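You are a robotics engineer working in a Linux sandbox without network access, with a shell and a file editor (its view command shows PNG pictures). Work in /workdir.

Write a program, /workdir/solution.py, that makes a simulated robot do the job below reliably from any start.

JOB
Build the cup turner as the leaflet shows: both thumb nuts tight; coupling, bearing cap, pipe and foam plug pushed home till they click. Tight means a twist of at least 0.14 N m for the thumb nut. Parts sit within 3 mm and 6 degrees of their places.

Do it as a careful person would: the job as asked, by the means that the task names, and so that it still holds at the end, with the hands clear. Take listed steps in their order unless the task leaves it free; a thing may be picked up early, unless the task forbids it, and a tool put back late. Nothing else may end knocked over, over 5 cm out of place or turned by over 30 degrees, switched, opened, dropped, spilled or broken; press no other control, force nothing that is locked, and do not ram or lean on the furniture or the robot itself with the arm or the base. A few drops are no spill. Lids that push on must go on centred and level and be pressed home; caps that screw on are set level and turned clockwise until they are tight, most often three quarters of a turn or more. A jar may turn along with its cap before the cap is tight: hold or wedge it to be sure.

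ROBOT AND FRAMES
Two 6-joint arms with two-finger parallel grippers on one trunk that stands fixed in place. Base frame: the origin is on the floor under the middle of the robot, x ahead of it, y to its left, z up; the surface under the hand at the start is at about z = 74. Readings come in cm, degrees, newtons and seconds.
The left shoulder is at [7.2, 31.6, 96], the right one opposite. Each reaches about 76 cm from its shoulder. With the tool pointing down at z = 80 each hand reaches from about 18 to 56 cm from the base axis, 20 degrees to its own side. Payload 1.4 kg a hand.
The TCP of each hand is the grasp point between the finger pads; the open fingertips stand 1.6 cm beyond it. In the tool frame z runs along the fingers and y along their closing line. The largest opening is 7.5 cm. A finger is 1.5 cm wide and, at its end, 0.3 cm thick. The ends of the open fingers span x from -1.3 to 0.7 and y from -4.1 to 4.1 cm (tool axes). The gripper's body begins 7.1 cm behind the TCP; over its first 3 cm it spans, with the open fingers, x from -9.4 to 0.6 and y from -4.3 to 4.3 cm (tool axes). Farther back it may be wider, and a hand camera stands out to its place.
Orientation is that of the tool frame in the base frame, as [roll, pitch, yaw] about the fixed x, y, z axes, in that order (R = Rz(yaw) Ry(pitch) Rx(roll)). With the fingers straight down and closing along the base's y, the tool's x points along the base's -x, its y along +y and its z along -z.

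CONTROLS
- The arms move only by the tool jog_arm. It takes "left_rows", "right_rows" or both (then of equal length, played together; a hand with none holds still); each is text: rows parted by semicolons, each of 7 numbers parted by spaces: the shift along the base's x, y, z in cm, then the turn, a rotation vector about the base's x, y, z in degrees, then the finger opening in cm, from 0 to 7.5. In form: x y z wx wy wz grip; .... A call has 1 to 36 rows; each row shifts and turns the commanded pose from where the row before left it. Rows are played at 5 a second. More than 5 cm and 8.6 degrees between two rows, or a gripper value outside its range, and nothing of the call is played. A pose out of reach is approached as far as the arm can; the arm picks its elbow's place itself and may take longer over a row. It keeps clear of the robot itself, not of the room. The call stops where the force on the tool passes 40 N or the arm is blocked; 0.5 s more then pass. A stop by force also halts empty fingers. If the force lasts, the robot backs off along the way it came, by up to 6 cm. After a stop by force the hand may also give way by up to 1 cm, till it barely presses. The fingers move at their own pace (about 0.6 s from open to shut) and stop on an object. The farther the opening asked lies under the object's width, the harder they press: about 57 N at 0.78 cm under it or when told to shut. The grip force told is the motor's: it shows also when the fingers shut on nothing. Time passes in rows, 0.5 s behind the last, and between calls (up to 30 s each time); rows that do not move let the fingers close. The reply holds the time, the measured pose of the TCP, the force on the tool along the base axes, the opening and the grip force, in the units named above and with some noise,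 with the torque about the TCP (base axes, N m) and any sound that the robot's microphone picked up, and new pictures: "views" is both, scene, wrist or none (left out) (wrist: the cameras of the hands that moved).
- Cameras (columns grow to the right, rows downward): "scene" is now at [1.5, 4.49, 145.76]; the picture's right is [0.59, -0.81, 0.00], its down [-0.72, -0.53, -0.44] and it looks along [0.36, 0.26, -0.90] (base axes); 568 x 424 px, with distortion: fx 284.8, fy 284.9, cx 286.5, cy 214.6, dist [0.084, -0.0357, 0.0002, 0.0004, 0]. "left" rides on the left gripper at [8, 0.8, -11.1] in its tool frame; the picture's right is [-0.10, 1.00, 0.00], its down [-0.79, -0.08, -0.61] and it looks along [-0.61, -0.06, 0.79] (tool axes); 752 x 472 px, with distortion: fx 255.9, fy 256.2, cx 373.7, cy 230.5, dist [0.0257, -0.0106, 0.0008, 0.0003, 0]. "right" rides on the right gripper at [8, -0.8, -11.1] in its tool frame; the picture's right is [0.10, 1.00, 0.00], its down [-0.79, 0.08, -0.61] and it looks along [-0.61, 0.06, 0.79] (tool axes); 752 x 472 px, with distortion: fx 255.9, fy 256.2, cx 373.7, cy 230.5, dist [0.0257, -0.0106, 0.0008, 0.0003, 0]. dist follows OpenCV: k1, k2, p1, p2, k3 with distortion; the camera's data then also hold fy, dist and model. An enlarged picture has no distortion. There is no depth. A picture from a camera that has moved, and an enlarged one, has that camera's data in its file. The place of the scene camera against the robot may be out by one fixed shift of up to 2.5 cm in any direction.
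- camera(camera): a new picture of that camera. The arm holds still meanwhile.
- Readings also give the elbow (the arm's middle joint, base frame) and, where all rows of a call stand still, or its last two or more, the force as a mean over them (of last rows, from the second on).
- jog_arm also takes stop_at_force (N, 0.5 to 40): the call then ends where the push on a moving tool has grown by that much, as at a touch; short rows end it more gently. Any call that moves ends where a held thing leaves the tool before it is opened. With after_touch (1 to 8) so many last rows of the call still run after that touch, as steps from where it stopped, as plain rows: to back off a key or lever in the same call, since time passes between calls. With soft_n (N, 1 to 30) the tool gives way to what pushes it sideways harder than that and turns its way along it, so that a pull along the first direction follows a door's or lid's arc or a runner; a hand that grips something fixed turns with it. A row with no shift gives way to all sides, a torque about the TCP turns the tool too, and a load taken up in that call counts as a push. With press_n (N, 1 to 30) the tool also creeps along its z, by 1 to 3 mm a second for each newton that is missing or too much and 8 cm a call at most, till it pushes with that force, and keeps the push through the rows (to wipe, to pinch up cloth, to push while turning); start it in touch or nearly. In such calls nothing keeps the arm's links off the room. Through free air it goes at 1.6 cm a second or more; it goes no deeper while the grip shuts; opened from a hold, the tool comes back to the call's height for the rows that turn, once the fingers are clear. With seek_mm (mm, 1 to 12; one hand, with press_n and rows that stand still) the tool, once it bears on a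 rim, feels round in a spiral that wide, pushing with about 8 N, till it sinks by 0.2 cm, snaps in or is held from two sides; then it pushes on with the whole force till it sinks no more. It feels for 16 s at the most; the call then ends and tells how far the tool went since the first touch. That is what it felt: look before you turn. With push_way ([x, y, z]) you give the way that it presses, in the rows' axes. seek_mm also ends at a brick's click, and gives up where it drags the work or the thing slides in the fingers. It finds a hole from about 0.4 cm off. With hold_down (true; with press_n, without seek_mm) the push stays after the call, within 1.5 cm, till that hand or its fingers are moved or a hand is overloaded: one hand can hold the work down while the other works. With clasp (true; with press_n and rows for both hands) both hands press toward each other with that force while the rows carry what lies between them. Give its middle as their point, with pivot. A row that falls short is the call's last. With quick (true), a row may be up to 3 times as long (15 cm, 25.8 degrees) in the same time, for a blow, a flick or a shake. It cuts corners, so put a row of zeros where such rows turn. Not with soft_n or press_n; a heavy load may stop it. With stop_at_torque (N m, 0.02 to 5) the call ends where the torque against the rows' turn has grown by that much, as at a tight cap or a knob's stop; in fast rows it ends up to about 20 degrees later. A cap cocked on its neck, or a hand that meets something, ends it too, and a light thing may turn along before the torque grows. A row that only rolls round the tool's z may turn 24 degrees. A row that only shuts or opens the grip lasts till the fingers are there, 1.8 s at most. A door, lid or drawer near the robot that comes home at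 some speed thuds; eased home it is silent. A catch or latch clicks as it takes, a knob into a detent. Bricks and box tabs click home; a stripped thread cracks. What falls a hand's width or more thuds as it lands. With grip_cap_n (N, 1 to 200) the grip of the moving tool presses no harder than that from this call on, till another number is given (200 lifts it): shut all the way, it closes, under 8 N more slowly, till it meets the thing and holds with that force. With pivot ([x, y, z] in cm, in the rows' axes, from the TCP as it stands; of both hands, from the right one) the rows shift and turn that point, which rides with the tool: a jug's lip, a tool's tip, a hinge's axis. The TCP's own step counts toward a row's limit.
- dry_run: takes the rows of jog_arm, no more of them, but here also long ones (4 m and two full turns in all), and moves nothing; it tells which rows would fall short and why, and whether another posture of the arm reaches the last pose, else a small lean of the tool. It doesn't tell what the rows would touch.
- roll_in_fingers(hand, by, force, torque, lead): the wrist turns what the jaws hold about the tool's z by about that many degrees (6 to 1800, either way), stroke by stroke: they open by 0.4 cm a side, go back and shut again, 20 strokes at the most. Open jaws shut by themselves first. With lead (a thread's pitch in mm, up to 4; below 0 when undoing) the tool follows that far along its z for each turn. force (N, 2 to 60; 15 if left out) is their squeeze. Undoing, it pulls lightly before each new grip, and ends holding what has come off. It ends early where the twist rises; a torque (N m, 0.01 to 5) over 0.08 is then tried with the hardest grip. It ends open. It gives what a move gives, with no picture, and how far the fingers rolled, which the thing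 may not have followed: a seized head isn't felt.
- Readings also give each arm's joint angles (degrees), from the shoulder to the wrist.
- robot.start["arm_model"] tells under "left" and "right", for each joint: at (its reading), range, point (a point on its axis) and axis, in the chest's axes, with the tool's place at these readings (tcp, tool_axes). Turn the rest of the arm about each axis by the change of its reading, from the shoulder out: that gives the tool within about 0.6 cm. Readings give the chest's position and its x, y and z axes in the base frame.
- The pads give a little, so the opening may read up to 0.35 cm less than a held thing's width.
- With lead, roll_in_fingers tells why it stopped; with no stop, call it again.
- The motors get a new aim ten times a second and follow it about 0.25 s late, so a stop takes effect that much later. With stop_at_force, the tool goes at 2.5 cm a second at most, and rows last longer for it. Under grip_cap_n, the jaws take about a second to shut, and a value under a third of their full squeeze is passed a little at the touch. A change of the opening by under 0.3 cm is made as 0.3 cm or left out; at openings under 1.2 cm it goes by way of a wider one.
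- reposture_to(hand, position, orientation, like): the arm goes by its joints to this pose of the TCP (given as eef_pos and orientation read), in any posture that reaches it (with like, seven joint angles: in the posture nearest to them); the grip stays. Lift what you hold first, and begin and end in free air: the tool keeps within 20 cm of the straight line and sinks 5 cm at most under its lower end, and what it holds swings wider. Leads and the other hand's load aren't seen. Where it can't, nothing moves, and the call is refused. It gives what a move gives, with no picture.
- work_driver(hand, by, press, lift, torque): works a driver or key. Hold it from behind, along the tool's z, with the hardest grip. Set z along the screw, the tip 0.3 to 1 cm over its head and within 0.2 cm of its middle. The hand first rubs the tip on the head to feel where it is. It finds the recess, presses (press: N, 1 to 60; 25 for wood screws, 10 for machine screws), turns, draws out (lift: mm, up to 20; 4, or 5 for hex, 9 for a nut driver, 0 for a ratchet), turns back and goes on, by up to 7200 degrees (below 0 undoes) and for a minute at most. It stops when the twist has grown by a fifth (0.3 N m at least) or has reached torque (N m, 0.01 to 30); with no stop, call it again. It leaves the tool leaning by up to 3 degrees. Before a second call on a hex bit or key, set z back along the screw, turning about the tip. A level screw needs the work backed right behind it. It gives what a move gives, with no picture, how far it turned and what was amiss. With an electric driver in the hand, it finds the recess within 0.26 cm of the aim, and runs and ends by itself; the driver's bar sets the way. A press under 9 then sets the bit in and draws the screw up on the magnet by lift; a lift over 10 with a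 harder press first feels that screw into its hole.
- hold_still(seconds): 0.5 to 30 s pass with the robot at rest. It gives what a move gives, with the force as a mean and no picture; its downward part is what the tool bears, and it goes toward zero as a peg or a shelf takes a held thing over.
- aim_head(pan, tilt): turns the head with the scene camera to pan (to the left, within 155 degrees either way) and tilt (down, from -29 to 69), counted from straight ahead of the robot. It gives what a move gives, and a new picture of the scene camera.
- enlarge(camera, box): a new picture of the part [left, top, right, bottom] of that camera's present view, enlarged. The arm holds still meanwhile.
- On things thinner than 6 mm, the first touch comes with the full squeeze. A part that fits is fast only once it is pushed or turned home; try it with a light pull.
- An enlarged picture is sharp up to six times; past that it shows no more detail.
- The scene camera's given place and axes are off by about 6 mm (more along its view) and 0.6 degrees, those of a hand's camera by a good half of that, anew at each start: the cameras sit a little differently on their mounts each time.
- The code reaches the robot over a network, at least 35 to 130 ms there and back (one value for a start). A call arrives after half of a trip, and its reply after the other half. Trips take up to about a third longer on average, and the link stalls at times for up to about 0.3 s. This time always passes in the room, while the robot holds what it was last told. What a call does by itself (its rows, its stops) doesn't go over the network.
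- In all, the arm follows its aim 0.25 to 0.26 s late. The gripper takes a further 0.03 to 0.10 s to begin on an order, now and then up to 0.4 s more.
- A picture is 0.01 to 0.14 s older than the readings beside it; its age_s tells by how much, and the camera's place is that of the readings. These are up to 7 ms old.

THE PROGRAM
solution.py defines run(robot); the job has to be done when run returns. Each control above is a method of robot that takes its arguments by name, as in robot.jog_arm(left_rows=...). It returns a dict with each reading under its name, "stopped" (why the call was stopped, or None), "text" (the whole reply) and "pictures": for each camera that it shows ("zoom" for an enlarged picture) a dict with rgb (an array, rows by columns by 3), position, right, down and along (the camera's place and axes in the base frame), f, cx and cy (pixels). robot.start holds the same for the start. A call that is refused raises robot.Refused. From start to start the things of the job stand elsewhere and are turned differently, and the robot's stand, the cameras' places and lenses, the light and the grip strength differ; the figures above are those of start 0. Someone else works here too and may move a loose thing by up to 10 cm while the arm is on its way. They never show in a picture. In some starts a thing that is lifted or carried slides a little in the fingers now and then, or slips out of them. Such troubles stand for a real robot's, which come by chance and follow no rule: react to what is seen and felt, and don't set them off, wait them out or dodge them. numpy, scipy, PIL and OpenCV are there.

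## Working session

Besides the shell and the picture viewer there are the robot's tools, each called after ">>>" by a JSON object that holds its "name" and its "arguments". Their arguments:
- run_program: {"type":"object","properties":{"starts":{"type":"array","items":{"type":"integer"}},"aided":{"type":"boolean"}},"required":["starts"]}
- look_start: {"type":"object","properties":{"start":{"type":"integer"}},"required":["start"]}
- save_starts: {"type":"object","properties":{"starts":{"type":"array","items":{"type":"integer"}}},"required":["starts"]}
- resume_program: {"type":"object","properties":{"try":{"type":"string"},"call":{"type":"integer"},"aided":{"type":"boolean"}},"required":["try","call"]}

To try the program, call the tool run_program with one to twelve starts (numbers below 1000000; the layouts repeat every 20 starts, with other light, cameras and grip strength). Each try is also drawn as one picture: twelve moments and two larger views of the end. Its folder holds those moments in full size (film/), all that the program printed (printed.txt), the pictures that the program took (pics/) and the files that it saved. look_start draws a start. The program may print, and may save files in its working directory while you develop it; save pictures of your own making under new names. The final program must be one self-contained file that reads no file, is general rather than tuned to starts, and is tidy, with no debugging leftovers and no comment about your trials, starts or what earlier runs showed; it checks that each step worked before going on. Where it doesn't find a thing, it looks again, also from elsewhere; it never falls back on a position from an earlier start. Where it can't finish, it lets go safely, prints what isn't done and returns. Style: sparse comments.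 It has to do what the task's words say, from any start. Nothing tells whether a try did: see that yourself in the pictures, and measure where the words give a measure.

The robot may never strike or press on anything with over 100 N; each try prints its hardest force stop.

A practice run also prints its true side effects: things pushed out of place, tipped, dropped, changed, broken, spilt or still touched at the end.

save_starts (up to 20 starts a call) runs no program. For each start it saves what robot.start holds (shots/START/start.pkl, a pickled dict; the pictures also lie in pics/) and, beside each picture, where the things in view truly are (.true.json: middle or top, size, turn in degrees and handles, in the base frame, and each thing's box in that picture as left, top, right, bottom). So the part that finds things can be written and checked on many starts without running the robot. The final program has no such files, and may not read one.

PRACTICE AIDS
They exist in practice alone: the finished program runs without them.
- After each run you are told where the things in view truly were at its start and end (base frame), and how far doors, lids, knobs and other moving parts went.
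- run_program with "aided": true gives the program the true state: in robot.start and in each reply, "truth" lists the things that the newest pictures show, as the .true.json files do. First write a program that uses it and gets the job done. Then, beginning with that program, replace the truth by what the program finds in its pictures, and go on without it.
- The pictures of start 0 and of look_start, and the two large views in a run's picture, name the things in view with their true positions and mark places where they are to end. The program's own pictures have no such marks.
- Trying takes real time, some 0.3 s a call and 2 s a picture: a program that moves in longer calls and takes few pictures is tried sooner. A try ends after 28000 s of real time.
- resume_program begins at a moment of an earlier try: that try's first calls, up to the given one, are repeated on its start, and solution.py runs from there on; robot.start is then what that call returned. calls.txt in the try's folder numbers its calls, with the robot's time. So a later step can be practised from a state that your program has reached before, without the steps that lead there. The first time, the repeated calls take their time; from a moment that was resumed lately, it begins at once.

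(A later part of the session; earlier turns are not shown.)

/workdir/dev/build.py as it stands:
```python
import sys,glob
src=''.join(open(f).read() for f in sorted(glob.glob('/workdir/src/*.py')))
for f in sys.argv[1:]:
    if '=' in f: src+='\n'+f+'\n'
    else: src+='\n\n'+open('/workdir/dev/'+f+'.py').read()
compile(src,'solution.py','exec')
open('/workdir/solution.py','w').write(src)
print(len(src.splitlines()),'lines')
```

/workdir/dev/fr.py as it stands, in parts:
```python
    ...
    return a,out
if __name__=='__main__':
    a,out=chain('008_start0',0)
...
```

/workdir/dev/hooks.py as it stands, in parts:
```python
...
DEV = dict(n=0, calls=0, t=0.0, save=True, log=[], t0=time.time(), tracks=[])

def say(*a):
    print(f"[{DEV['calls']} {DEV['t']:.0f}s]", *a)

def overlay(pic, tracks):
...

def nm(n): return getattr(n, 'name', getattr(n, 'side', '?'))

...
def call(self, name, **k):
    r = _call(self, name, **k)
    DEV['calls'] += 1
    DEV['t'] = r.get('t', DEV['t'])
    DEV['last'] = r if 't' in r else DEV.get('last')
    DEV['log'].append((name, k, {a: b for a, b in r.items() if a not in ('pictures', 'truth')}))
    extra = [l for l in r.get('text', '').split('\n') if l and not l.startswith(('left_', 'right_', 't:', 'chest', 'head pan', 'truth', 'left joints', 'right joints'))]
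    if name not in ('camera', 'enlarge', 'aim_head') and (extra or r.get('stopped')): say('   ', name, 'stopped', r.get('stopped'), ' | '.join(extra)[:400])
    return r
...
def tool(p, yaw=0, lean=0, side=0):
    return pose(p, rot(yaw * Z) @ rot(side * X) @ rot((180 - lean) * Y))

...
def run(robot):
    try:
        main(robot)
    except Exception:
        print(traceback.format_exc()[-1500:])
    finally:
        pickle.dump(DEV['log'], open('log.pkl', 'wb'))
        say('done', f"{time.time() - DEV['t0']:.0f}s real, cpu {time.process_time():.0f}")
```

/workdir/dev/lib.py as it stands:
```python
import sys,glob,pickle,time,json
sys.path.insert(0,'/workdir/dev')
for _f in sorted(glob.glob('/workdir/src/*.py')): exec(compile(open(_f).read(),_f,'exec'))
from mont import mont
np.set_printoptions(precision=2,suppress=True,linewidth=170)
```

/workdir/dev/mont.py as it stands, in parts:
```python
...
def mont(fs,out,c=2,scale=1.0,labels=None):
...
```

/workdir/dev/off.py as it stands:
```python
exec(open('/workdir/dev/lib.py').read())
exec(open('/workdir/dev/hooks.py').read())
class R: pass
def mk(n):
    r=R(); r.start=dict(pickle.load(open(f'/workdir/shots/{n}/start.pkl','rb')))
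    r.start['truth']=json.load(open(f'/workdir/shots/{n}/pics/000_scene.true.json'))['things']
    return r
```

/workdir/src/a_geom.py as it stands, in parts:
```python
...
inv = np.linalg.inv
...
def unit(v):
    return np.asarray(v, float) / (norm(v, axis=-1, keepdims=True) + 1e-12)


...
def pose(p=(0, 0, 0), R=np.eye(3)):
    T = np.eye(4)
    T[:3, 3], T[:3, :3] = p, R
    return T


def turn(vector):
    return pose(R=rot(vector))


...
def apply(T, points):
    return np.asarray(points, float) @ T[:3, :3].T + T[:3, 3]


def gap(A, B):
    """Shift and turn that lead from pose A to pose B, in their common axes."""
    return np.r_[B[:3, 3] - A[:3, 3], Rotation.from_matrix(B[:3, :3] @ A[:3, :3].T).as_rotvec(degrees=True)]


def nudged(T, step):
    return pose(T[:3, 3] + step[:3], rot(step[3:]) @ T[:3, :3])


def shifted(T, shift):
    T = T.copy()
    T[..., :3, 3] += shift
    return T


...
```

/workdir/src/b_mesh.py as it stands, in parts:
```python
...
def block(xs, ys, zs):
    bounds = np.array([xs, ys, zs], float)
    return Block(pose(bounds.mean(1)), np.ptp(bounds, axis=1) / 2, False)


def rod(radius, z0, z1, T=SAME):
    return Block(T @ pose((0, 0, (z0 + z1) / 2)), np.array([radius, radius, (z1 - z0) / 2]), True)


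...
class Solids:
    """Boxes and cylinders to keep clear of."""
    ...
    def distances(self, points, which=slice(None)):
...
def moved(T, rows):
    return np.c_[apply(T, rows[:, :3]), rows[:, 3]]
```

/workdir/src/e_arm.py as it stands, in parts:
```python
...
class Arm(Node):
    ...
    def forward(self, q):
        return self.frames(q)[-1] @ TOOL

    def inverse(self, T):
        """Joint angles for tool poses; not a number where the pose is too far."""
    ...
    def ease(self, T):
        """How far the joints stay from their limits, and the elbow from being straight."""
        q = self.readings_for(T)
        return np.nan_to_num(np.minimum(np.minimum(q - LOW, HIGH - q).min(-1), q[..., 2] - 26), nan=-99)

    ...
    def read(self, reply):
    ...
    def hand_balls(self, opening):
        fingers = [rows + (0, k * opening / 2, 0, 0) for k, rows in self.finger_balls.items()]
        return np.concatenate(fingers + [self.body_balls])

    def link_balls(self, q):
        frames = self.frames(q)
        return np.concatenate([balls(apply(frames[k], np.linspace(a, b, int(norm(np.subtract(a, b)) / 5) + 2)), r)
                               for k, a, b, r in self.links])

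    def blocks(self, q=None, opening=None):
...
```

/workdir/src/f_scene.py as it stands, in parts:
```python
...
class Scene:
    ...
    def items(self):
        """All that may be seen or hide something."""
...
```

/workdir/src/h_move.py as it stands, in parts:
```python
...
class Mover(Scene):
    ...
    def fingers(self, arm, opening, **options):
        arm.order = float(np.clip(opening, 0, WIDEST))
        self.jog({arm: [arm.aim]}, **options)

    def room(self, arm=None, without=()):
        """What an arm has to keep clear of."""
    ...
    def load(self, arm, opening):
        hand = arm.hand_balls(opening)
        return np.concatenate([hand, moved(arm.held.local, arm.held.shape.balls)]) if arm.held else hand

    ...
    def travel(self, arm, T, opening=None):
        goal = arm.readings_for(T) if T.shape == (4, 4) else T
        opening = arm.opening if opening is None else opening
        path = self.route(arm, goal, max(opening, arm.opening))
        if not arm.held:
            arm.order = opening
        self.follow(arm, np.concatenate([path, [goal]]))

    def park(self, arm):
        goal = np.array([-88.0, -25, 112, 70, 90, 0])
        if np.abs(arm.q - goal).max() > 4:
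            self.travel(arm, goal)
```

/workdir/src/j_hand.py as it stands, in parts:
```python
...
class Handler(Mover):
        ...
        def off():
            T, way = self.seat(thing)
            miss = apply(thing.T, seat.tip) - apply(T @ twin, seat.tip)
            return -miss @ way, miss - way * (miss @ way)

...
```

>>> {"name": "run_program", "arguments": {"starts": [0], "aided": true}}

```text
start 0: the program ran to its end; ended at 103 s after 45 calls; force stops 0; side effects: none; picture: runs/013_start0/film.png
truly, at the start (base frame, cm): turner base middle [32.5, 30.0, 75.0], turned -90.0 degrees; motor upright middle [37.2, 70.3, 81.0], turned -89.0 degrees; pipe upright middle [37.4, 63.3, 80.0], turned -89.0 degrees; drip tray middle [19.7, 11.2, 76.7], turned 67.0 degrees; geared motor middle [37.6, 55.2, 79.0], turned 97.0 degrees; clamp bar middle [45.1, 72.1, 76.4], turned -4.0 degrees; bearing bush middle [31.6, -8.9, 77.6], turned -95.0 degrees; thumb nut middle [31.1, 59.6, 76.4], turned 131.0 degrees; thumb nut middle [29.8, 47.2, 74.6], turned 6.0 degrees; shaft coupling middle [31.8, -1.8, 77.1], turned 89.0 degrees; bearing cap middle [19.9, 66.8, 76.4], turned 180.0 degrees; banded pipe middle [39.8, -0.5, 76.8], turned -95.0 degrees; green foam plug middle [31.9, 6.4, 78.6], turned -91.0 degrees; motor parts board middle [31.4, 62.2, 75.4], turned -89.0 degrees; pipe parts board middle [30.3, -0.3, 75.0], turned -91.0 degrees; purple t-shirt middle [35.1, -39.0, 76.8], its own corners (two of the hem, then the upper outer ends) [[33.3, -45.3, 74.2], [42.0, -42.4, 74.2], [44.7, -39.4, 74.1], [26.9, -43.4, 74.1]], the middle of its top edge [37.2, -29.0, 74.2], 20% lying open
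truly, at the end (base frame, cm): turner base middle [32.4, 30.0, 75.0], turned -90.0 degrees; motor upright middle [32.4, 41.5, 81.3], turned -90.0 degrees; pipe upright middle [32.4, 30.5, 80.3], turned -90.0 degrees; drip tray middle [19.7, 11.2, 76.7], turned 67.0 degrees; geared motor middle [37.6, 55.2, 79.0], turned 93.0 degrees; clamp bar middle [45.1, 72.1, 76.4], turned -4.0 degrees; bearing bush middle [31.6, -8.9, 77.6], turned -95.0 degrees; thumb nut middle [29.8, 47.2, 74.6], turned 6.0 degrees; shaft coupling middle [31.8, -1.8, 77.1], turned 89.0 degrees; banded pipe middle [39.8, -0.5, 76.8], turned -95.0 degrees; green foam plug middle [31.9, 6.4, 78.6], turned -91.0 degrees; pipe parts board middle [30.3, -0.3, 75.0], turned -91.0 degrees; purple t-shirt middle [35.1, -39.0, 76.8], its own corners (two of the hem, then the upper outer ends) [[33.3, -45.3, 74.2], [42.0, -42.4, 74.2], [44.7, -39.4, 74.1], [26.9, -43.4, 74.1]], the middle of its top edge [37.2, -29.0, 74.2], 20% lying open; cup turner leaflet middle [64.1, 27.6, 87.3], turned -89.0 degrees
left x1.5 0.2s base:0.56/28(0.06) motor board:0.78/278(0.07) pipe upright:0.53/252(0.07) motor:0.49/144(0.05) clamp bar:0.63/92(0.11) first nut:0.51/95(0.05) left:0.58/190
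[35 83s]   pic11 left x1.0 0.6s base:0.73/313(0.52) motor board:0.84/105(0.68) pipe board:0.83/213(0.62) motor upright:0.59/270(0.53) drip tray:0.78/8(0.48) motor:0.53/121(0.62) second nut:0.47/30(0.56) pipe:0.45/87(0.56) foam plug:0.67/143(0.51) left:0.56/87 pipe upright:0.58/172(0.07)
[37 85s]   pic12 left x3.5 0.1s base:0.68/245(0.13) pipe upright:0.64/268(0.10) left:0.58/24
[39 90s] before (np.float64(1.8963722958603788), array([-0.06,  0.02,  0.  ]))
[40 94s] after (np.float64(-0.13056985199784474), array([ 0.07,  0.04, -0.  ])) [ 1.8 -0.5  2.7]
[44 98s]   pic13 left x1.0 0.6s base:0.70/352(0.15) motor board:0.84/109(0.28) pipe board:0.84/188(0.15) motor upright:0.61/242(0.17) drip tray:0.81/46(0.15) motor:0.53/111(0.24) clamp bar:0.72/13(0.34) second nut:0.56/41(0.21) pipe:0.47/96(0.09) foam plug:0.65/146(0.10) left:0.73/125 pipe upright:0.68/158(0.14)
[44 98s] pipe upright sits [ 0.    0.01 -0.03  0.26 -0.3  -0.42]
[44 98s] CHECKPOINT pipe upright
[44 98s] drip tray plan [np.float64(3.5818960089100575), inf] (array([-0.31,  0.  ,  1.36]), array([-0.11, -0.24, -0.96]), array([-0.  ,  0.26, -0.97]), (np.float64(1.5544284196728482), np.int64(1), 7.5), (np.float64(1.4274675892372093), np.int64(1), 6.5))
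[45 103s]     jog_arm stopped stopped in row 16 (left hand): the arm was blocked (arm near the robot's body); the commanded pose is now the measured one stops so far: 1 | stopped in row 16 (left hand): the arm was blocked (arm near the robot's body); the commanded pose is now the measured one
Traceback (most recent call last):
  File "solution.py", line 1440, in run
    main(robot)
    ~~~~^^^^^^^
  File "solution.py", line 1457, in main
    arm, twin, opening = s.fit(t)
                         ~~~~~^^^
  File "solution.py", line 1334, in fit
    self.take(arm, thing, source, g)
    ~~~~~~~~~^^^^^^^^^^^^^^^^^^^^^^^
  File "solution.py", line 1269, in take
    self.travel(arm, thing.T @ grip @ BACK_OFF, opening)
    ~~~~~~~~~~~^^^^^^^^^^^^^^^^^^^^^^^^^^^^^^^^^^^^^^^^^
  File "solution.py", line 1145, in travel
    self.follow(arm, np.concatenate([path, [goal]]))
    ~~~~~~~~~~~^^^^^^^^^^^^^^^^^^^^^^^^^^^^^^^^^^^^^
  File "solution.py", line 1058, in follow
    raise Trouble(f'the {arm.side} arm was stopped')
<run_path>.Trouble: the left arm was stopped

[45 103s] done 69s real, cpu 11
```

```bash
cd /workdir; cut -c1-260 runs/013_start0/printed.txt
```

```text
[0 0s]   pic1 scene x1.0 0.8s base:0.67/123(0.88) motor board:0.75/34(0.83) pipe board:0.45/73(0.73) motor upright:0.49/34(0.83) pipe upright:0.44/38(0.83) drip tray:0.40/67(0.60) motor:0.41/30(0.71) first nut:0.47/11(0.77) second nut:0.64/11(0.67) coupling:0.
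[0 0s]   pic2 left x1.0 1.3s left:0.58/159 base:0.74/228(2.46) motor board:0.80/151(0.92) motor upright:0.51/14(1.48) pipe upright:0.57/73(1.38) motor:0.43/41(1.58) clamp bar:0.57/15(1.97) first nut:0.60/22(0.96) second nut:0.65/22(1.46) pipe board:0.83/72(4.4
[0 0s]   pic3 right x1.0 1.3s right:0.61/174 base:0.66/251(1.61) pipe board:0.80/75(1.21) drip tray:0.47/148(1.26) coupling:0.59/30(1.18) bush:0.41/45(1.09) pipe:0.65/57(1.29) foam plug:0.45/45(1.26) motor board:0.78/64(2.15) motor:0.39/23(2.15) second nut:0.5
[0 0s] motor upright plan [np.float64(1.451774937351251), inf] (array([ 0.  , -0.13,  5.08]), array([ 0.26,  0.01, -0.96]), array([ 0.26, -0.  , -0.97]), (np.float64(1.1775215842369637), np.int64(0), 4.0), (np.float64(0.7742533531142872), np.int64(0), 2.7))
[3 16s]   pic4 left x1.0 0.3s base:0.60/59(0.28) motor board:0.53/198(0.23) motor:0.56/79(0.26) clamp bar:0.50/38(0.31) left:0.64/129 motor upright:0.63/140(0.28) pipe upright:0.61/135(0.14) first nut:0.53/61(0.24) second nut:0.62/12(0.26)
[5 18s]   pic5 left x1.3 0.2s motor board:0.44/150(0.16) motor upright:0.56/174(0.18) pipe upright:0.64/195(0.17) motor:0.59/114(0.16) clamp bar:0.66/17(0.24) first nut:0.45/97(0.14) left:0.55/156
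[13 38s]   pic6 left x1.0 0.6s base:0.75/373(0.49) motor board:0.81/153(0.60) pipe board:0.79/139(0.76) pipe upright:0.60/132(0.60) motor:0.56/114(0.52) clamp bar:0.74/14(0.74) first nut:0.46/57(0.56) second nut:0.56/49(0.44) pipe:0.50/46(0.78) left:0.58/65 mo
[15 40s]   pic7 left x3.4 0.2s base:0.37/132(0.17) motor board:0.57/100(0.16) motor upright:0.78/172(0.06) left:0.68/13 second nut:0.34/104(0.14)
[18 48s] before (np.float64(1.8773587182268436), array([ 0.03,  0.01, -0.  ]))
[19 51s] after (np.float64(-0.056416788358925), array([-0.02,  0.03, -0.  ])) [0.9 0.3 1.8]
[23 55s]   pic8 left x1.0 0.6s base:0.73/401(0.09) motor board:0.79/145(0.12) pipe board:0.79/142(0.14) pipe upright:0.58/131(0.13) motor:0.54/109(0.11) first nut:0.44/57(0.12) second nut:0.53/46(0.09) pipe:0.49/53(0.15) foam plug:0.68/11(0.13) left:0.67/128 m
[23 55s] motor upright sits [ 0.    0.03 -0.03  0.18 -0.13 -0.11]
[23 55s] CHECKPOINT motor upright
[23 55s] pipe upright plan [np.float64(1.1857003993120365), inf] (array([-0.  ,  0.13,  5.08]), array([ 0.26,  0.  , -0.97]), array([ 0.26, -0.  , -0.97]), (np.float64(0.8531795657528359), np.int64(1), 3.4000000000000004), (np.float64(0.8325208335592007), np.i
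[25 62s]   pic9 left x1.0 0.3s base:0.61/99(0.25) motor board:0.79/256(0.19) motor upright:0.83/45(0.23) pipe upright:0.58/146(0.23) motor:0.45/86(0.19) clamp bar:0.59/66(0.19) first nut:0.55/60(0.19) second nut:0.46/63(0.21) left:0.68/129
[27 63s]   pic10 left x1.5 0.2s base:0.56/28(0.06) motor board:0.78/278(0.07) pipe upright:0.53/252(0.07) motor:0.49/144(0.05) clamp bar:0.63/92(0.11) first nut:0.51/95(0.05) left:0.58/190
[35 83s]   pic11 left x1.0 0.6s base:0.73/313(0.52) motor board:0.84/105(0.68) pipe board:0.83/213(0.62) motor upright:0.59/270(0.53) drip tray:0.78/8(0.48) motor:0.53/121(0.62) second nut:0.47/30(0.56) pipe:0.45/87(0.56) foam plug:0.67/143(0.51) left:0.56/87 
[37 85s]   pic12 left x3.5 0.1s base:0.68/245(0.13) pipe upright:0.64/268(0.10) left:0.58/24
[39 90s] before (np.float64(1.8963722958603788), array([-0.06,  0.02,  0.  ]))
[40 94s] after (np.float64(-0.13056985199784474), array([ 0.07,  0.04, -0.  ])) [ 1.8 -0.5  2.7]
[44 98s]   pic13 left x1.0 0.6s base:0.70/352(0.15) motor board:0.84/109(0.28) pipe board:0.84/188(0.15) motor upright:0.61/242(0.17) drip tray:0.81/46(0.15) motor:0.53/111(0.24) clamp bar:0.72/13(0.34) second nut:0.56/41(0.21) pipe:0.47/96(0.09) foam plug:0.6
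[44 98s] pipe upright sits [ 0.    0.01 -0.03  0.26 -0.3  -0.42]
[44 98s] CHECKPOINT pipe upright
[44 98s] drip tray plan [np.float64(3.5818960089100575), inf] (array([-0.31,  0.  ,  1.36]), array([-0.11, -0.24, -0.96]), array([-0.  ,  0.26, -0.97]), (np.float64(1.5544284196728482), np.int64(1), 7.5), (np.float64(1.4274675892372093), np.int64(1), 6.5))
[45 103s]     jog_arm stopped stopped in row 16 (left hand): the arm was blocked (arm near the robot's body); the commanded pose is now the measured one stops so far: 1 | stopped in row 16 (left hand): the arm was blocked (arm near the robot's body); the comma
Traceback (most recent call last):
  File "solution.py", line 1440, in run
    main(robot)
    ~~~~^^^^^^^
  File "solution.py", line 1457, in main
    arm, twin, opening = s.fit(t)
                         ~~~~~^^^
  File "solution.py", line 1334, in fit
    self.take(arm, thing, source, g)
    ~~~~~~~~~^^^^^^^^^^^^^^^^^^^^^^^
  File "solution.py", line 1269, in take
    self.travel(arm, thing.T @ grip @ BACK_OFF, opening)
    ~~~~~~~~~~~^^^^^^^^^^^^^^^^^^^^^^^^^^^^^^^^^^^^^^^^^
  File "solution.py", line 1145, in travel
    self.follow(arm, np.concatenate([path, [goal]]))
    ~~~~~~~~~~~^^^^^^^^^^^^^^^^^^^^^^^^^^^^^^^^^^^^^
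  File "solution.py", line 1058, in follow
    raise Trouble(f'the {arm.side} arm was stopped')
<run_path>.Trouble: the left arm was stopped

[45 103s] done 69s real, cpu 11
```

View /workdir/runs/013_start0/film.png

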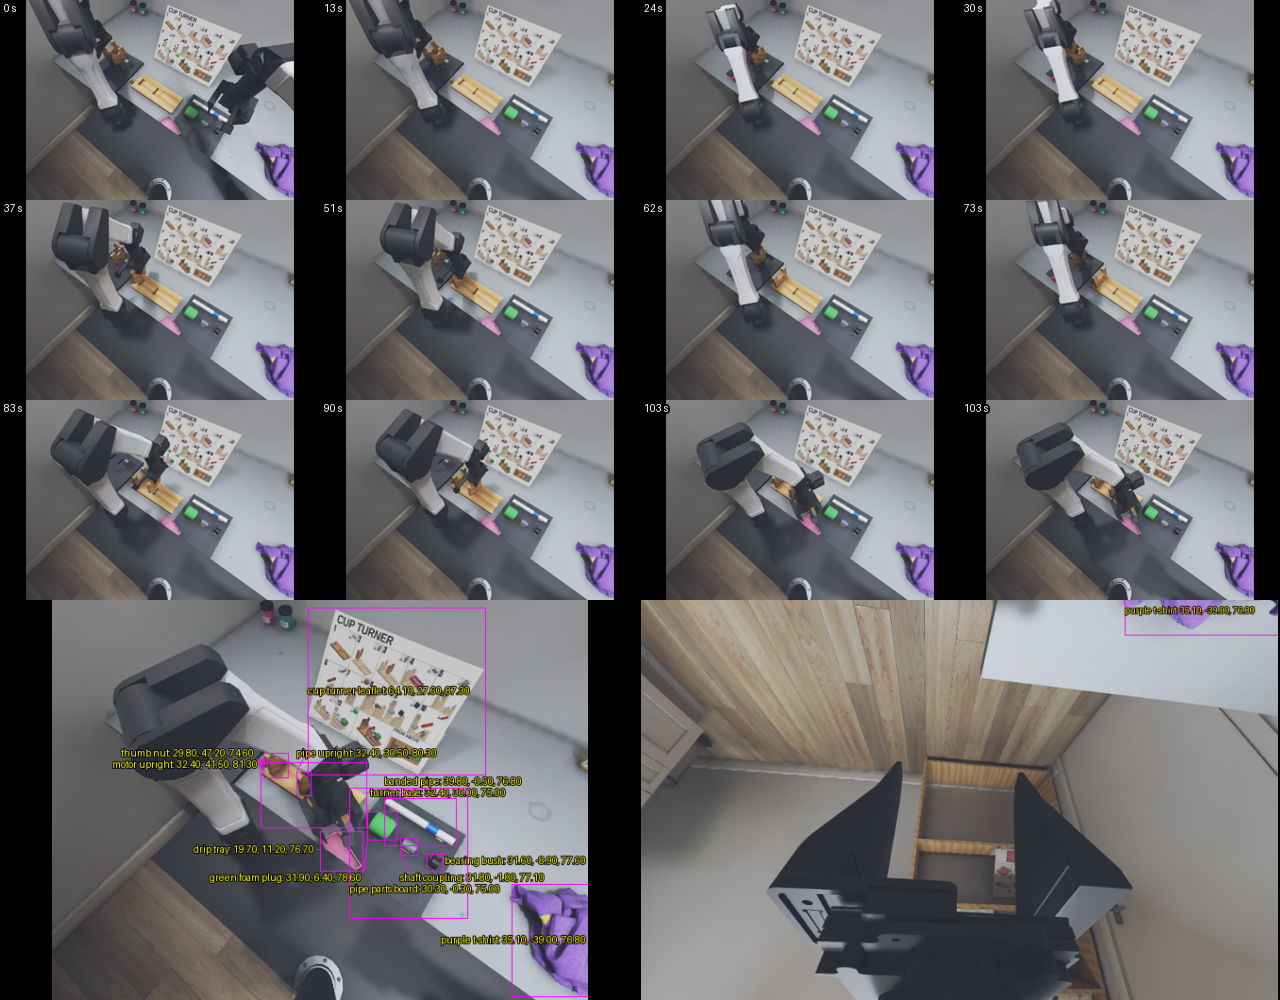

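```bash
cd /workdir; python - <<'E'
import pickle
L=pickle.load(open('runs/013_start0/log.pkl','rb'))
print(L[-1][2]['text'][:900])
s=pickle.load(open('shots/0/start.pkl','rb'))
print([k for k in s])
E
ls runs/013_start0/film
```

```text
t: 103.1
left_eef_pos: [22.38, 13.2, 83.76]
left_orientation: [-175.8, -15.2, -117.2]
left_ft_force: [-0.1, -0.1, -0.7]
left_moment: [0.0, -0.02, 0.03]
left_gripper_width: 7.45
left_grasp_force: 0.0
left_joint angles: [24.1, -1.2, 0.0, 145.5, 32.2, 74.6, 88.0]
left_elbow: [7.31, 29.4, 122.4]
right_eef_pos: [6.5, -50.17, 103.35]
right_orientation: [-179.5, 23.2, 91.9]
right_ft_force: [0.1, 0.2, -0.8]
right_moment: [0.0, 0.02, -0.02]
right_gripper_width: 7.5
right_grasp_force: 0.0
right_joint angles: [-88.2, -25.5, 0.0, 112.3, 70.0, 90.4, -0.1]
right_elbow: [5.69, -20.6, 119.8]
left joints allow a turn about the tool's z of: [220.0, -20.0]
chest position: [-0.0, -0.0, 95.99]
chest axes: [[1.0, 0.0, 0.0], [0.0, 1.0, 0.0], [0.0, 0.0, 1.0]]
head pan, tilt: [36.3, 63.8]
stops so far: 1
stopped in row 16 (left hand): the arm was blocked (arm near the robot's body); the commanded pose is now the
['stopped', 'text', 't', 'left_eef_pos', 'left_orientation', 'left_ft_force', 'left_moment', 'left_gripper_width', 'left_grasp_force', 'left_joint angles', 'left_elbow', 'right_eef_pos', 'right_orientation', 'right_ft_force', 'right_moment', 'right_gripper_width', 'right_grasp_force', 'right_joint angles', 'right_elbow', 'chest position', 'chest axes', 'head pan, tilt', 'pictures', 'arm_model']
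00_0s.png
01_13s.png
02_24s.png
03_30s.png
04_37s.png
05_51s.png
06_62s.png
07_73s.png
08_83s.png
09_90s.png
10_103s.png
11_103s.png
```

```bash
cd /workdir; python - <<'E'
p='dev/hooks.py'; s=open(p).read()
s=s.replace('''def say(*a):
    print(f"[{DEV['calls']} {DEV['t']:.0f}s]", *a)
''','''def fmt(v):
    if isinstance(v, (float, np.floating)): return f'{v:.2f}'
    if isinstance(v, (tuple, list)): return '(' + ' '.join(map(fmt, v)) + ')'
    return str(v)
def say(*a):
    line = f"[{DEV['calls']} {DEV['t']:.0f}s] " + ' '.join(map(fmt, a))
    if DEV.get('offline'): return print(line)
    with open('log.txt', 'a') as f: f.write(line + '\\n')
''')
s=s.replace("def nm(n): return getattr(n, 'name', getattr(n, 'side', '?'))","""SHORT = {'motor upright': 'MU', 'pipe upright': 'PU', 'motor board': 'MB', 'pipe board': 'PB', 'drip tray': 'tray', 'clamp bar': 'bar', 'first nut': 'n1', 'second nut': 'n2', 'bearing cap': 'cap', 'foam plug': 'foam', 'coupling': 'coup', 'left': 'L', 'right': 'R'}
def nm(n):
    k = getattr(n, 'name', getattr(n, 'side', '?'))
    return SHORT.get(k, k)""")
s=s.replace("""        print(traceback.format_exc()[-1500:])""","""        say(traceback.format_exc()[-1200:]); print(traceback.format_exc()[-300:])""")
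s=s.replace("""say('done', f"{time.time() - DEV['t0']:.0f}s real, cpu {time.process_time():.0f}")""","""print('done', f"{time.time() - DEV['t0']:.0f}s real, cpu {time.process_time():.0f}")""")
s=s.replace("say('   ', name, 'stopped', r.get('stopped'), ' | '.join(extra)[:400])","say('   ', name, ' | '.join(l for l in extra if not l.startswith('stops so far'))[:400])")
s=s.replace("extra or r.get('stopped'))","[l for l in extra if not l.startswith('stops so far')])")
open(p,'w').write(s)
E
echo "DEV['offline']=True" >> dev/off.py
cat > dev/t2.py <<'E'
def main(robot):
    s = Mover(robot); a = s.left
    def dry(poses):
        last, rows = a.forward(a.aim), []
        for T in poses:
            rows.append(' '.join(f'{v:.3f}' for v in (*gap(last, T), 7.5))); last = T
        t = time.time(); r = robot.dry_run(left_rows=';'.join(rows)); say(time.time() - t, {k: v for k, v in r.items() if k != 'text'}, r['text'])
    dry([tool((30, 13, 84), 60)] + [tool((x, 13, 84), 60) for x in range(28, 12, -1)] + [tool((30, 13, 84), 60)])
    dry([tool((30, 13, 84), 0)] + [tool((x, 13, 84), 0) for x in range(28, 12, -1)])
    dry([tool((30, 30, 80), 0)] + [tool((x, 30, 80), 0) for x in range(28, 12, -1)])
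E
python dev/build.py hooks t2
```

```text
1466 lines
```

>>> {"name": "run_program", "arguments": {"starts": [0]}}

```text
start 0: the program ran to its end; ended at 2 s after 3 calls; force stops 0; side effects: none; picture: runs/014_start0/film.png
truly, at the start (base frame, cm): turner base middle [32.5, 30.0, 75.0], turned -90.0 degrees; motor upright middle [37.2, 70.3, 81.0], turned -89.0 degrees; pipe upright middle [37.4, 63.3, 80.0], turned -89.0 degrees; drip tray middle [19.7, 11.2, 76.7], turned 67.0 degrees; geared motor middle [37.6, 55.2, 79.0], turned 97.0 degrees; clamp bar middle [45.1, 72.1, 76.4], turned -4.0 degrees; bearing bush middle [31.6, -8.9, 77.6], turned -95.0 degrees; thumb nut middle [31.1, 59.6, 76.4], turned 131.0 degrees; thumb nut middle [29.8, 47.2, 74.6], turned 6.0 degrees; shaft coupling middle [31.8, -1.8, 77.1], turned 89.0 degrees; bearing cap middle [19.9, 66.8, 76.4], turned 180.0 degrees; banded pipe middle [39.8, -0.5, 76.8], turned -95.0 degrees; green foam plug middle [31.9, 6.4, 78.6], turned -91.0 degrees; motor parts board middle [31.4, 62.2, 75.4], turned -89.0 degrees; pipe parts board middle [30.3, -0.3, 75.0], turned -91.0 degrees; purple t-shirt middle [35.1, -39.0, 76.8], its own corners (two of the hem, then the upper outer ends) [[33.3, -45.3, 74.2], [42.0, -42.4, 74.2], [44.7, -39.4, 74.1], [26.9, -43.4, 74.1]], the middle of its top edge [37.2, -29.0, 74.2], 20% lying open
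truly, at the end (base frame, cm): turner base middle [32.5, 30.0, 75.0], turned -90.0 degrees; motor upright middle [37.2, 70.3, 81.0], turned -89.0 degrees; pipe upright middle [37.4, 63.3, 80.0], turned -89.0 degrees; drip tray middle [19.7, 11.2, 76.7], turned 67.0 degrees; geared motor middle [37.6, 55.2, 79.0], turned 97.0 degrees; clamp bar middle [45.1, 72.1, 76.4], turned -4.0 degrees; bearing bush middle [31.6, -8.9, 77.6], turned -95.0 degrees; thumb nut middle [31.1, 59.6, 76.4], turned 131.0 degrees; thumb nut middle [29.8, 47.2, 74.6], turned 6.0 degrees; shaft coupling middle [31.8, -1.8, 77.1], turned 89.0 degrees; bearing cap middle [19.9, 66.8, 76.4], turned 180.0 degrees; banded pipe middle [39.8, -0.5, 76.8], turned -95.0 degrees; green foam plug middle [31.9, 6.4, 78.6], turned -91.0 degrees; motor parts board middle [31.4, 62.2, 75.4], turned -89.0 degrees; pipe parts board middle [30.3, -0.3, 75.0], turned -91.0 degrees; purple t-shirt middle [35.1, -39.0, 76.8], its own corners (two of the hem, then the upper outer ends) [[33.3, -45.3, 74.2], [42.0, -42.4, 74.2], [44.7, -39.4, 74.1], [26.9, -43.4, 74.1]], the middle of its top edge [37.2, -29.0, 74.2], 20% lying open
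done 2s real, cpu 2
```

```bash
cd /workdir; cat runs/014_start0/log.txt | cut -c1-1500
```

```text
[0 0s] 0.75 {'stopped': None, 'left hand would fall short': "row 10, 11, 12, 13, 14, 15, 16, 17, 18 (row 10: the arm would meet the robot's body; short by 0.9 cm and 0.0 degrees; another posture of the arm reaches the last pose)", 'pictures': {}} left hand would fall short: row 10, 11, 12, 13, 14, 15, 16, 17, 18 (row 10: the arm would meet the robot's body; short by 0.9 cm and 0.0 degrees; another posture of the arm reaches the last pose)
[0 0s] 0.22 {'stopped': None, 'left hand would fall short': "row 14, 15, 16, 17 (row 14: the arm would meet the robot's body; short by 1.1 cm and 0.0 degrees; no clear posture reaches the last pose from here)", 'pictures': {}} left hand would fall short: row 14, 15, 16, 17 (row 14: the arm would meet the robot's body; short by 1.1 cm and 0.0 degrees; no clear posture reaches the last pose from here)
[0 0s] 0.20 {'stopped': None, 'left hand would fall short': "row 9, 10, 11, 12, 13, 14, 15, 16, 17 (row 9: the arm would meet the robot's body; short by 0.8 cm and 0.0 degrees; no clear posture reaches the last pose from here)", 'pictures': {}} left hand would fall short: row 9, 10, 11, 12, 13, 14, 15, 16, 17 (row 9: the arm would meet the robot's body; short by 0.8 cm and 0.0 degrees; no clear posture reaches the last pose from here)
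```

```bash
cd /workdir; cat > dev/t2.py <<'E'
def main(robot):
    s = Mover(robot); a = s.left; rng = np.random.default_rng(0); out = []
    def dry(poses, tag):
        last, rows = a.forward(a.aim), []
        for T in poses:
            rows.append(' '.join(f'{v:.3f}' for v in (*gap(last, T), a.order))); last = T
        r = robot.dry_run(left_rows=';'.join(rows)); out.append((tag, poses, r['text'], s.right.q.copy(), a.order, s.right.order))
    s.park(s.right); s.travel(a, tool((32, 25, 98)))
    k = 0
    while k < 330:
        y, z = rng.uniform(-15, 70), rng.uniform(76, 100)
        T = tool((33, y, z), rng.uniform(-130, 130), *rng.normal(size=2) * 20)
        if a.ease(T) < 3 or a.ease(shifted(T, -10 * X)) < 2: continue
        dry([T, shifted(T, -24 * X)], 'body'); k += 1
    for TR in (tool((35, 0, 100), 90, 60), tool((35, 0, 100), 0, 0), tool((35, 0, 100), 0, 0, 70)):
        s.travel(a, tool((32, 35, 100))); a.order = 2.5; s.travel(s.right, TR, 2.5); s.fingers(a, 2.5); k = 0
        while k < 130:
            T = tool(TR[:3, 3] + rng.normal(size=3) * (3, 0, 3) * (k % 3), 0, 0, -rng.uniform(0, 90))
            T = nudged(T, np.r_[0, 0, 0, rng.normal(size=3) * 15]) @ turn(rng.uniform(-110, 110) * Z)
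            T0 = shifted(T, 26 * Y) if k % 2 else T @ pose((0, 0, -14))
            T1 = shifted(T, -4 * Y) if k % 2 else T @ pose((0, 0, 5))
            if min(a.ease(T), a.ease(T0)) < 3: continue
            dry([shifted(T0, 8 * Y), T0, T1], 'hand'); k += 1
    pickle.dump(out, open('dry.pkl', 'wb'))
E
python dev/build.py hooks t2
```

```text
1480 lines
```

>>> {"name": "run_program", "arguments": {"starts": [0], "aided": true}}

```text
start 0: the program ran to its end; ended at 76 s after 731 calls; force stops 0; side effects: none; picture: runs/015_start0/film.png
truly, at the start (base frame, cm): turner base middle [32.5, 30.0, 75.0], turned -90.0 degrees; motor upright middle [37.2, 70.3, 81.0], turned -89.0 degrees; pipe upright middle [37.4, 63.3, 80.0], turned -89.0 degrees; drip tray middle [19.7, 11.2, 76.7], turned 67.0 degrees; geared motor middle [37.6, 55.2, 79.0], turned 97.0 degrees; clamp bar middle [45.1, 72.1, 76.4], turned -4.0 degrees; bearing bush middle [31.6, -8.9, 77.6], turned -95.0 degrees; thumb nut middle [31.1, 59.6, 76.4], turned 131.0 degrees; thumb nut middle [29.8, 47.2, 74.6], turned 6.0 degrees; shaft coupling middle [31.8, -1.8, 77.1], turned 89.0 degrees; bearing cap middle [19.9, 66.8, 76.4], turned 180.0 degrees; banded pipe middle [39.8, -0.5, 76.8], turned -95.0 degrees; green foam plug middle [31.9, 6.4, 78.6], turned -91.0 degrees; motor parts board middle [31.4, 62.2, 75.4], turned -89.0 degrees; pipe parts board middle [30.3, -0.3, 75.0], turned -91.0 degrees; purple t-shirt middle [35.1, -39.0, 76.8], its own corners (two of the hem, then the upper outer ends) [[33.3, -45.3, 74.2], [42.0, -42.4, 74.2], [44.7, -39.4, 74.1], [26.9, -43.4, 74.1]], the middle of its top edge [37.2, -29.0, 74.2], 20% lying open
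truly, at the end (base frame, cm): turner base middle [32.5, 30.0, 75.0], turned -90.0 degrees; motor upright middle [37.2, 70.3, 81.0], turned -89.0 degrees; pipe upright middle [37.4, 63.3, 80.0], turned -89.0 degrees; drip tray middle [19.7, 11.2, 76.7], turned 67.0 degrees; geared motor middle [37.6, 55.2, 79.0], turned 97.0 degrees; clamp bar middle [45.1, 72.1, 76.4], turned -4.0 degrees; bearing bush middle [31.6, -8.9, 77.6], turned -95.0 degrees; thumb nut middle [31.1, 59.6, 76.4], turned 131.0 degrees; thumb nut middle [29.8, 47.2, 74.6], turned 6.0 degrees; shaft coupling middle [31.8, -1.8, 77.1], turned 89.0 degrees; bearing cap middle [19.9, 66.8, 76.4], turned 180.0 degrees; banded pipe middle [39.8, -0.5, 76.8], turned -95.0 degrees; green foam plug middle [31.9, 6.4, 78.6], turned -91.0 degrees; pipe parts board middle [30.3, -0.3, 75.0], turned -91.0 degrees; motor parts board middle [31.4, 62.2, 75.4], turned -89.0 degrees; cup turner leaflet middle [64.1, 27.6, 87.3], turned -89.0 degrees
done 87s real, cpu 5
```

```bash
cd /workdir; cat runs/015_start0/log.txt | cut -c1-300; python - <<'E'
import pickle,re,collections
D=pickle.load(open('runs/015_start0/dry.pkl','rb'))
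print(collections.Counter((d[0],re.sub(r'[\d.]+ cm and [\d.]+','N',d[2].split(';')[0])) for d in D))
E
```

```text
[7 54s]     jog_arm right hand out of reach, approached as far as the arm can: row 20 (row 20: joint 4 at its end (1 is at the shoulder); short by 0.2 cm and 4.0 degrees)
Counter({('body', "left hand would fall short: row 2 (row 2: the arm would meet the robot's body"): 187, ('hand', 'every row is in reach'): 155, ('body', 'every row is in reach'): 106, ('hand', 'left hand would fall short: row 3 (row 3: the arm would meet the other arm'): 94, ('hand', 'left hand would fall short: row 1 (row 1: joint 4 at its end (1 is at the shoulder)'): 56, ('hand', 'left hand would fall short: row 1, 2 (row 1: joint 4 at its end (1 is at the shoulder)'): 38, ('body', 'left hand would fall short: row 2 (row 2: joint 6 at its end (1 is at the shoulder)'): 24, ('hand', 'left hand would fall short: row 1, 2, 3 (row 1: joint 4 at its end (1 is at the shoulder)'): 22, ('hand', 'left hand would fall short: row 1, 3 (row 1: joint 4 at its end (1 is at the shoulder)'): 15, ('body', 'left hand would fall short: row 2 (row 2: joint 4 at its end (1 is at the shoulder)'): 8, ('body', 'left hand would fall short: row 2 (row 2: the arm would meet the other arm'): 4, ('hand', 'left hand would fall short: row 1, 2, 3 (row 1: joint 6 at its end (1 is at the shoulder)'): 2, ('body', 'left hand would fall short: row 2 (row 2: joint 4, 6 at its end (1 is at the shoulder)'): 1, ('hand', 'left hand would fall short: row 1, 2, 3 (row 1: joint 4, 6 at its end (1 is at the shoulder)'): 1, ('hand', 'left hand would fall short: row 1 (row 1: joint 6 at its end (1 is at the shoulder)'): 1, ('hand', 'left hand would fall short: row 2, 3 (row 2: the arm would meet the other arm'): 1, ('hand', 'left hand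 would fall short: row 1, 2 (row 1: joint 6 at its end (1 is at the shoulder)'): 1, ('hand', 'left hand would fall short: row 1, 2, 3 (row 1: joint 5, 6 at its end (1 is at the shoulder)'): 1, ('hand', 'left hand would fall short: row 1, 3 (row 1: joint 6 at its end (1 is at the shoulder)'): 1, ('hand', 'left hand would fall short: row 1, 2, 3 (row 1: joint 4, 5 at its end (1 is at the shoulder)'): 1, ('hand', 'left hand would fall short: row 3 (row 3: joint 4 at its end (1 is at the shoulder)'): 1})
```

```bash
cd /workdir; cat > dev/dry.py <<'E'
exec(open('/workdir/dev/off.py').read())
import re, matplotlib; matplotlib.use('Agg'); import matplotlib.pyplot as plt
s=Mover(mk(0)); a=s.left
for arm in s.arms: arm.errors*=0
D=pickle.load(open('/workdir/runs/015_start0/dry.pkl','rb'))
def boundary(d):
    m=re.search(r'short by ([\d.]+) cm',d[2]); A,B=d[1][-2:]
    return shifted(B,unit(A[:3,3]-B[:3,3])*float(m[1]))
body=[boundary(d) for d in D if d[0]=='body' and "robot's body" in d[2]]
hand=[(boundary(d),d) for d in D if d[0]=='hand' and "row 3 (row 3: the arm would meet the other" in d[2]]
if __name__=='__main__':
    fig,ax=plt.subplots(2,2,figsize=(14,10))
    R=[]
    for T in body:
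        q=a.inverse(T); H=moved(T,a.hand_balls(7.5)); Lk=a.link_balls(q); Lk=Lk[-4:]
        B=np.concatenate([H,Lk]); k=np.argmin(B[:,0]-B[:,3]); R.append([*B[k],k>=len(H),q[2],q[3],T[2,3]])
    R=np.array(R)
    c=ax[0,0].scatter(R[:,1],R[:,0]-R[:,3],c=R[:,2],cmap='jet'); plt.colorbar(c); ax[0,0].set_title('xmin vs y, colour z')
    c=ax[0,1].scatter(R[:,2],R[:,0]-R[:,3],c=R[:,1],cmap='jet'); plt.colorbar(c); ax[0,1].set_title('xmin vs z, colour y')
    c=ax[1,0].scatter(R[:,5],R[:,0]-R[:,3],c=R[:,4],cmap='jet'); ax[1,0].set_title('xmin vs q3')
    cl=[]
    for T,d in hand:
        s.right.q=d[3]; room=Solids(s.right.blocks(opening=2.5)); H=np.concatenate([moved(T,a.hand_balls(2.5)),a.link_balls(a.inverse(T))])
        dist=room.distances(H[:,:3])-H[:,3]; i,j=np.unravel_index(dist.argmin(),dist.shape)
        cl.append((dist.min(),i,*apply(inv(T),H[j,:3])))
    cl=np.array(cl); c=ax[1,1].scatter(cl[:,4],cl[:,0],c=cl[:,1],cmap='jet'); plt.colorbar(c)
    plt.savefig('/tmp/d1.png',dpi=70)
E
python dev/dry.py
```

```text
Traceback (most recent call last):
  File "/workdir/dev/dry.py", line 2, in <module>
    import re, matplotlib; matplotlib.use('Agg'); import matplotlib.pyplot as plt
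    ^^^^^^^^^^^^^^^^^^^^^
ModuleNotFoundError: No module named 'matplotlib'
```

View /tmp/d1.png

```text
The path /tmp/d1.png does not exist. Please provide a valid path.
```

```bash
cd /workdir; cat > dev/plot.py <<'E'
import numpy as np, cv2
def scatter(x,y,c=None,title='',W=520,H=380):
    x,y=np.array(x,float),np.array(y,float); im=np.full((H,W,3),255,np.uint8); c=np.zeros(len(x)) if c is None else np.array(c,float)
    fx=lambda v:int(40+(v-x.min())/(np.ptp(x)+1e-9)*(W-55)); fy=lambda v:int(H-25-(v-y.min())/(np.ptp(y)+1e-9)*(H-50))
    for v in np.linspace(x.min(),x.max(),7): cv2.putText(im,f'{v:.1f}',(fx(v)-15,H-8),0,.4,(0,0,0)); cv2.line(im,(fx(v),20),(fx(v),H-22),(225,)*3)
    for v in np.linspace(y.min(),y.max(),7): cv2.putText(im,f'{v:.1f}',(2,fy(v)+4),0,.4,(0,0,0)); cv2.line(im,(38,fy(v)),(W,fy(v)),(225,)*3)
    col=cv2.applyColorMap(((c-c.min())/(np.ptp(c)+1e-9)*255).astype(np.uint8)[:,None],cv2.COLORMAP_JET)[:,0,::-1]
    for a,b,k in zip(x,y,col): cv2.circle(im,(fx(a),fy(b)),3,tuple(map(int,k)),-1)
    cv2.putText(im,f'{title} (colour {c.min():.0f}..{c.max():.0f})',(45,14),0,.45,(0,0,0)); return im
E
python - <<'E'
s=open('/workdir/dev/dry.py').read()
s=s.replace("import re, matplotlib; matplotlib.use('Agg'); import matplotlib.pyplot as plt","import re; from plot import scatter")
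s=s.replace("    fig,ax=plt.subplots(2,2,figsize=(14,10))\n","")
a=s.index("    c=ax[0,0]"); b=s.index("    cl=[]")
s=s[:a]+"    P=[scatter(R[:,1],R[:,0]-R[:,3],R[:,2],'xmin vs y, z'),scatter(R[:,2],R[:,0]-R[:,3],R[:,1],'xmin vs z, y'),scatter(R[:,5],R[:,0]-R[:,3],R[:,4],'xmin vs q3, link')]\n"+s[b:]
s=s[:s.index("    cl=np.array(cl)")]+"    cl=np.array(cl); P.append(scatter(cl[:,4],cl[:,0],cl[:,1],'clear vs tool z, block')); mont(P,'/tmp/d1.png',2)\n"
open('/workdir/dev/dry.py','w').write(s)
E
python dev/dry.py
```

```text
(no output)
```

View /tmp/d1.png

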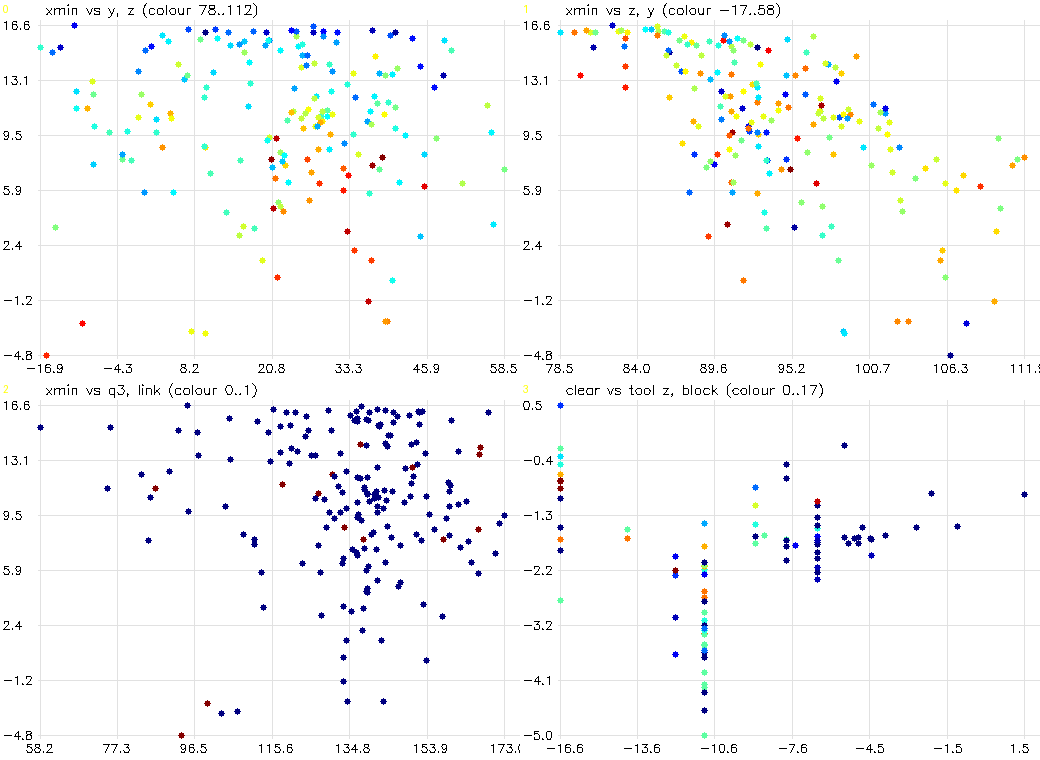

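```bash
cd /workdir; cat > /tmp/b.py <<'E'
exec(open('/workdir/dev/dry.py').read().split("if __name__")[0])
from scipy.optimize import least_squares
H=a.hand_balls(7.5); nb=len(a.body_balls); kind=np.r_[np.zeros(len(H)-nb),np.ones(nb-7),[2,2,2,3,4,4,4]].astype(int)
Bs=[np.concatenate([moved(T,H),a.link_balls(a.inverse(T))[-4:]]) for T in body]; kind=np.r_[kind,[5]*4]
def solids(p): return Solids([block((-20,p[0]),(-p[1],p[1]),(p[2],p[3])),rod(p[4],80,p[5],pose((6,30,0))),rod(p[6],80,150,pose((p[7],0,0)))])
def res(p,info=False):
    S=solids(p); out=[]
    for B in Bs:
        d=S.distances(B[:,:3])-B[:,3]-np.r_[0,p[8:]][kind]; i,j=np.unravel_index(d.argmin(),d.shape); out.append((d.min(),i,kind[j],*B[j,:3]))
    out=np.array(out); return out if info else np.r_[out[:,0],0.1*p[8:]]
r=least_squares(res,np.array([16.3,45,78,88,6,100,6,0,0,0,0,0,0.]),loss='soft_l1',f_scale=.3)
print(r.x); o=res(r.x,True); print(np.percentile(o[:,0],[2,10,50,90,98])); print(np.bincount(o[:,1].astype(int)),np.bincount(o[:,2].astype(int)))
print(o[np.abs(o[:,0])>0.9])
E
python /tmp/b.py
```

```text
[ 16.31  43.18  78.85  86.08   5.84 100.47   2.23  -2.31  -2.19  -0.92  -1.16  -0.87  -1.33]
[-1.14 -0.48 -0.01  0.45  1.22]
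[132  52   3] [149   0   5  33]
[[  3.39   0.     0.    11.56  -8.74  89.47]
 [ -1.16   1.     0.    10.55  31.26  99.48]
 [ -1.13   1.     0.    11.08  29.75  91.13]
 [  3.91   1.     3.     9.26  28.45 106.12]
 [  1.36   1.     3.    10.66  22.38  89.29]
 [ -1.25   1.     3.    11.83  32.47  87.28]
 [  1.17   0.     3.    10.29  20.82  88.98]
 [  1.12   1.     0.    12.08  26.03  96.26]
 [  2.52   1.     3.    10.21  32.24 104.73]
 [ -1.08   1.     0.    10.24  28.    99.72]
 [ -0.94   1.     2.    12.85  28.31 102.47]
 [ -2.1    1.     3.    11.48  30.03  90.65]
 [ -1.     1.     0.    10.1   32.46  99.64]
 [ -1.52   1.     0.    10.44  28.46  89.06]]
```

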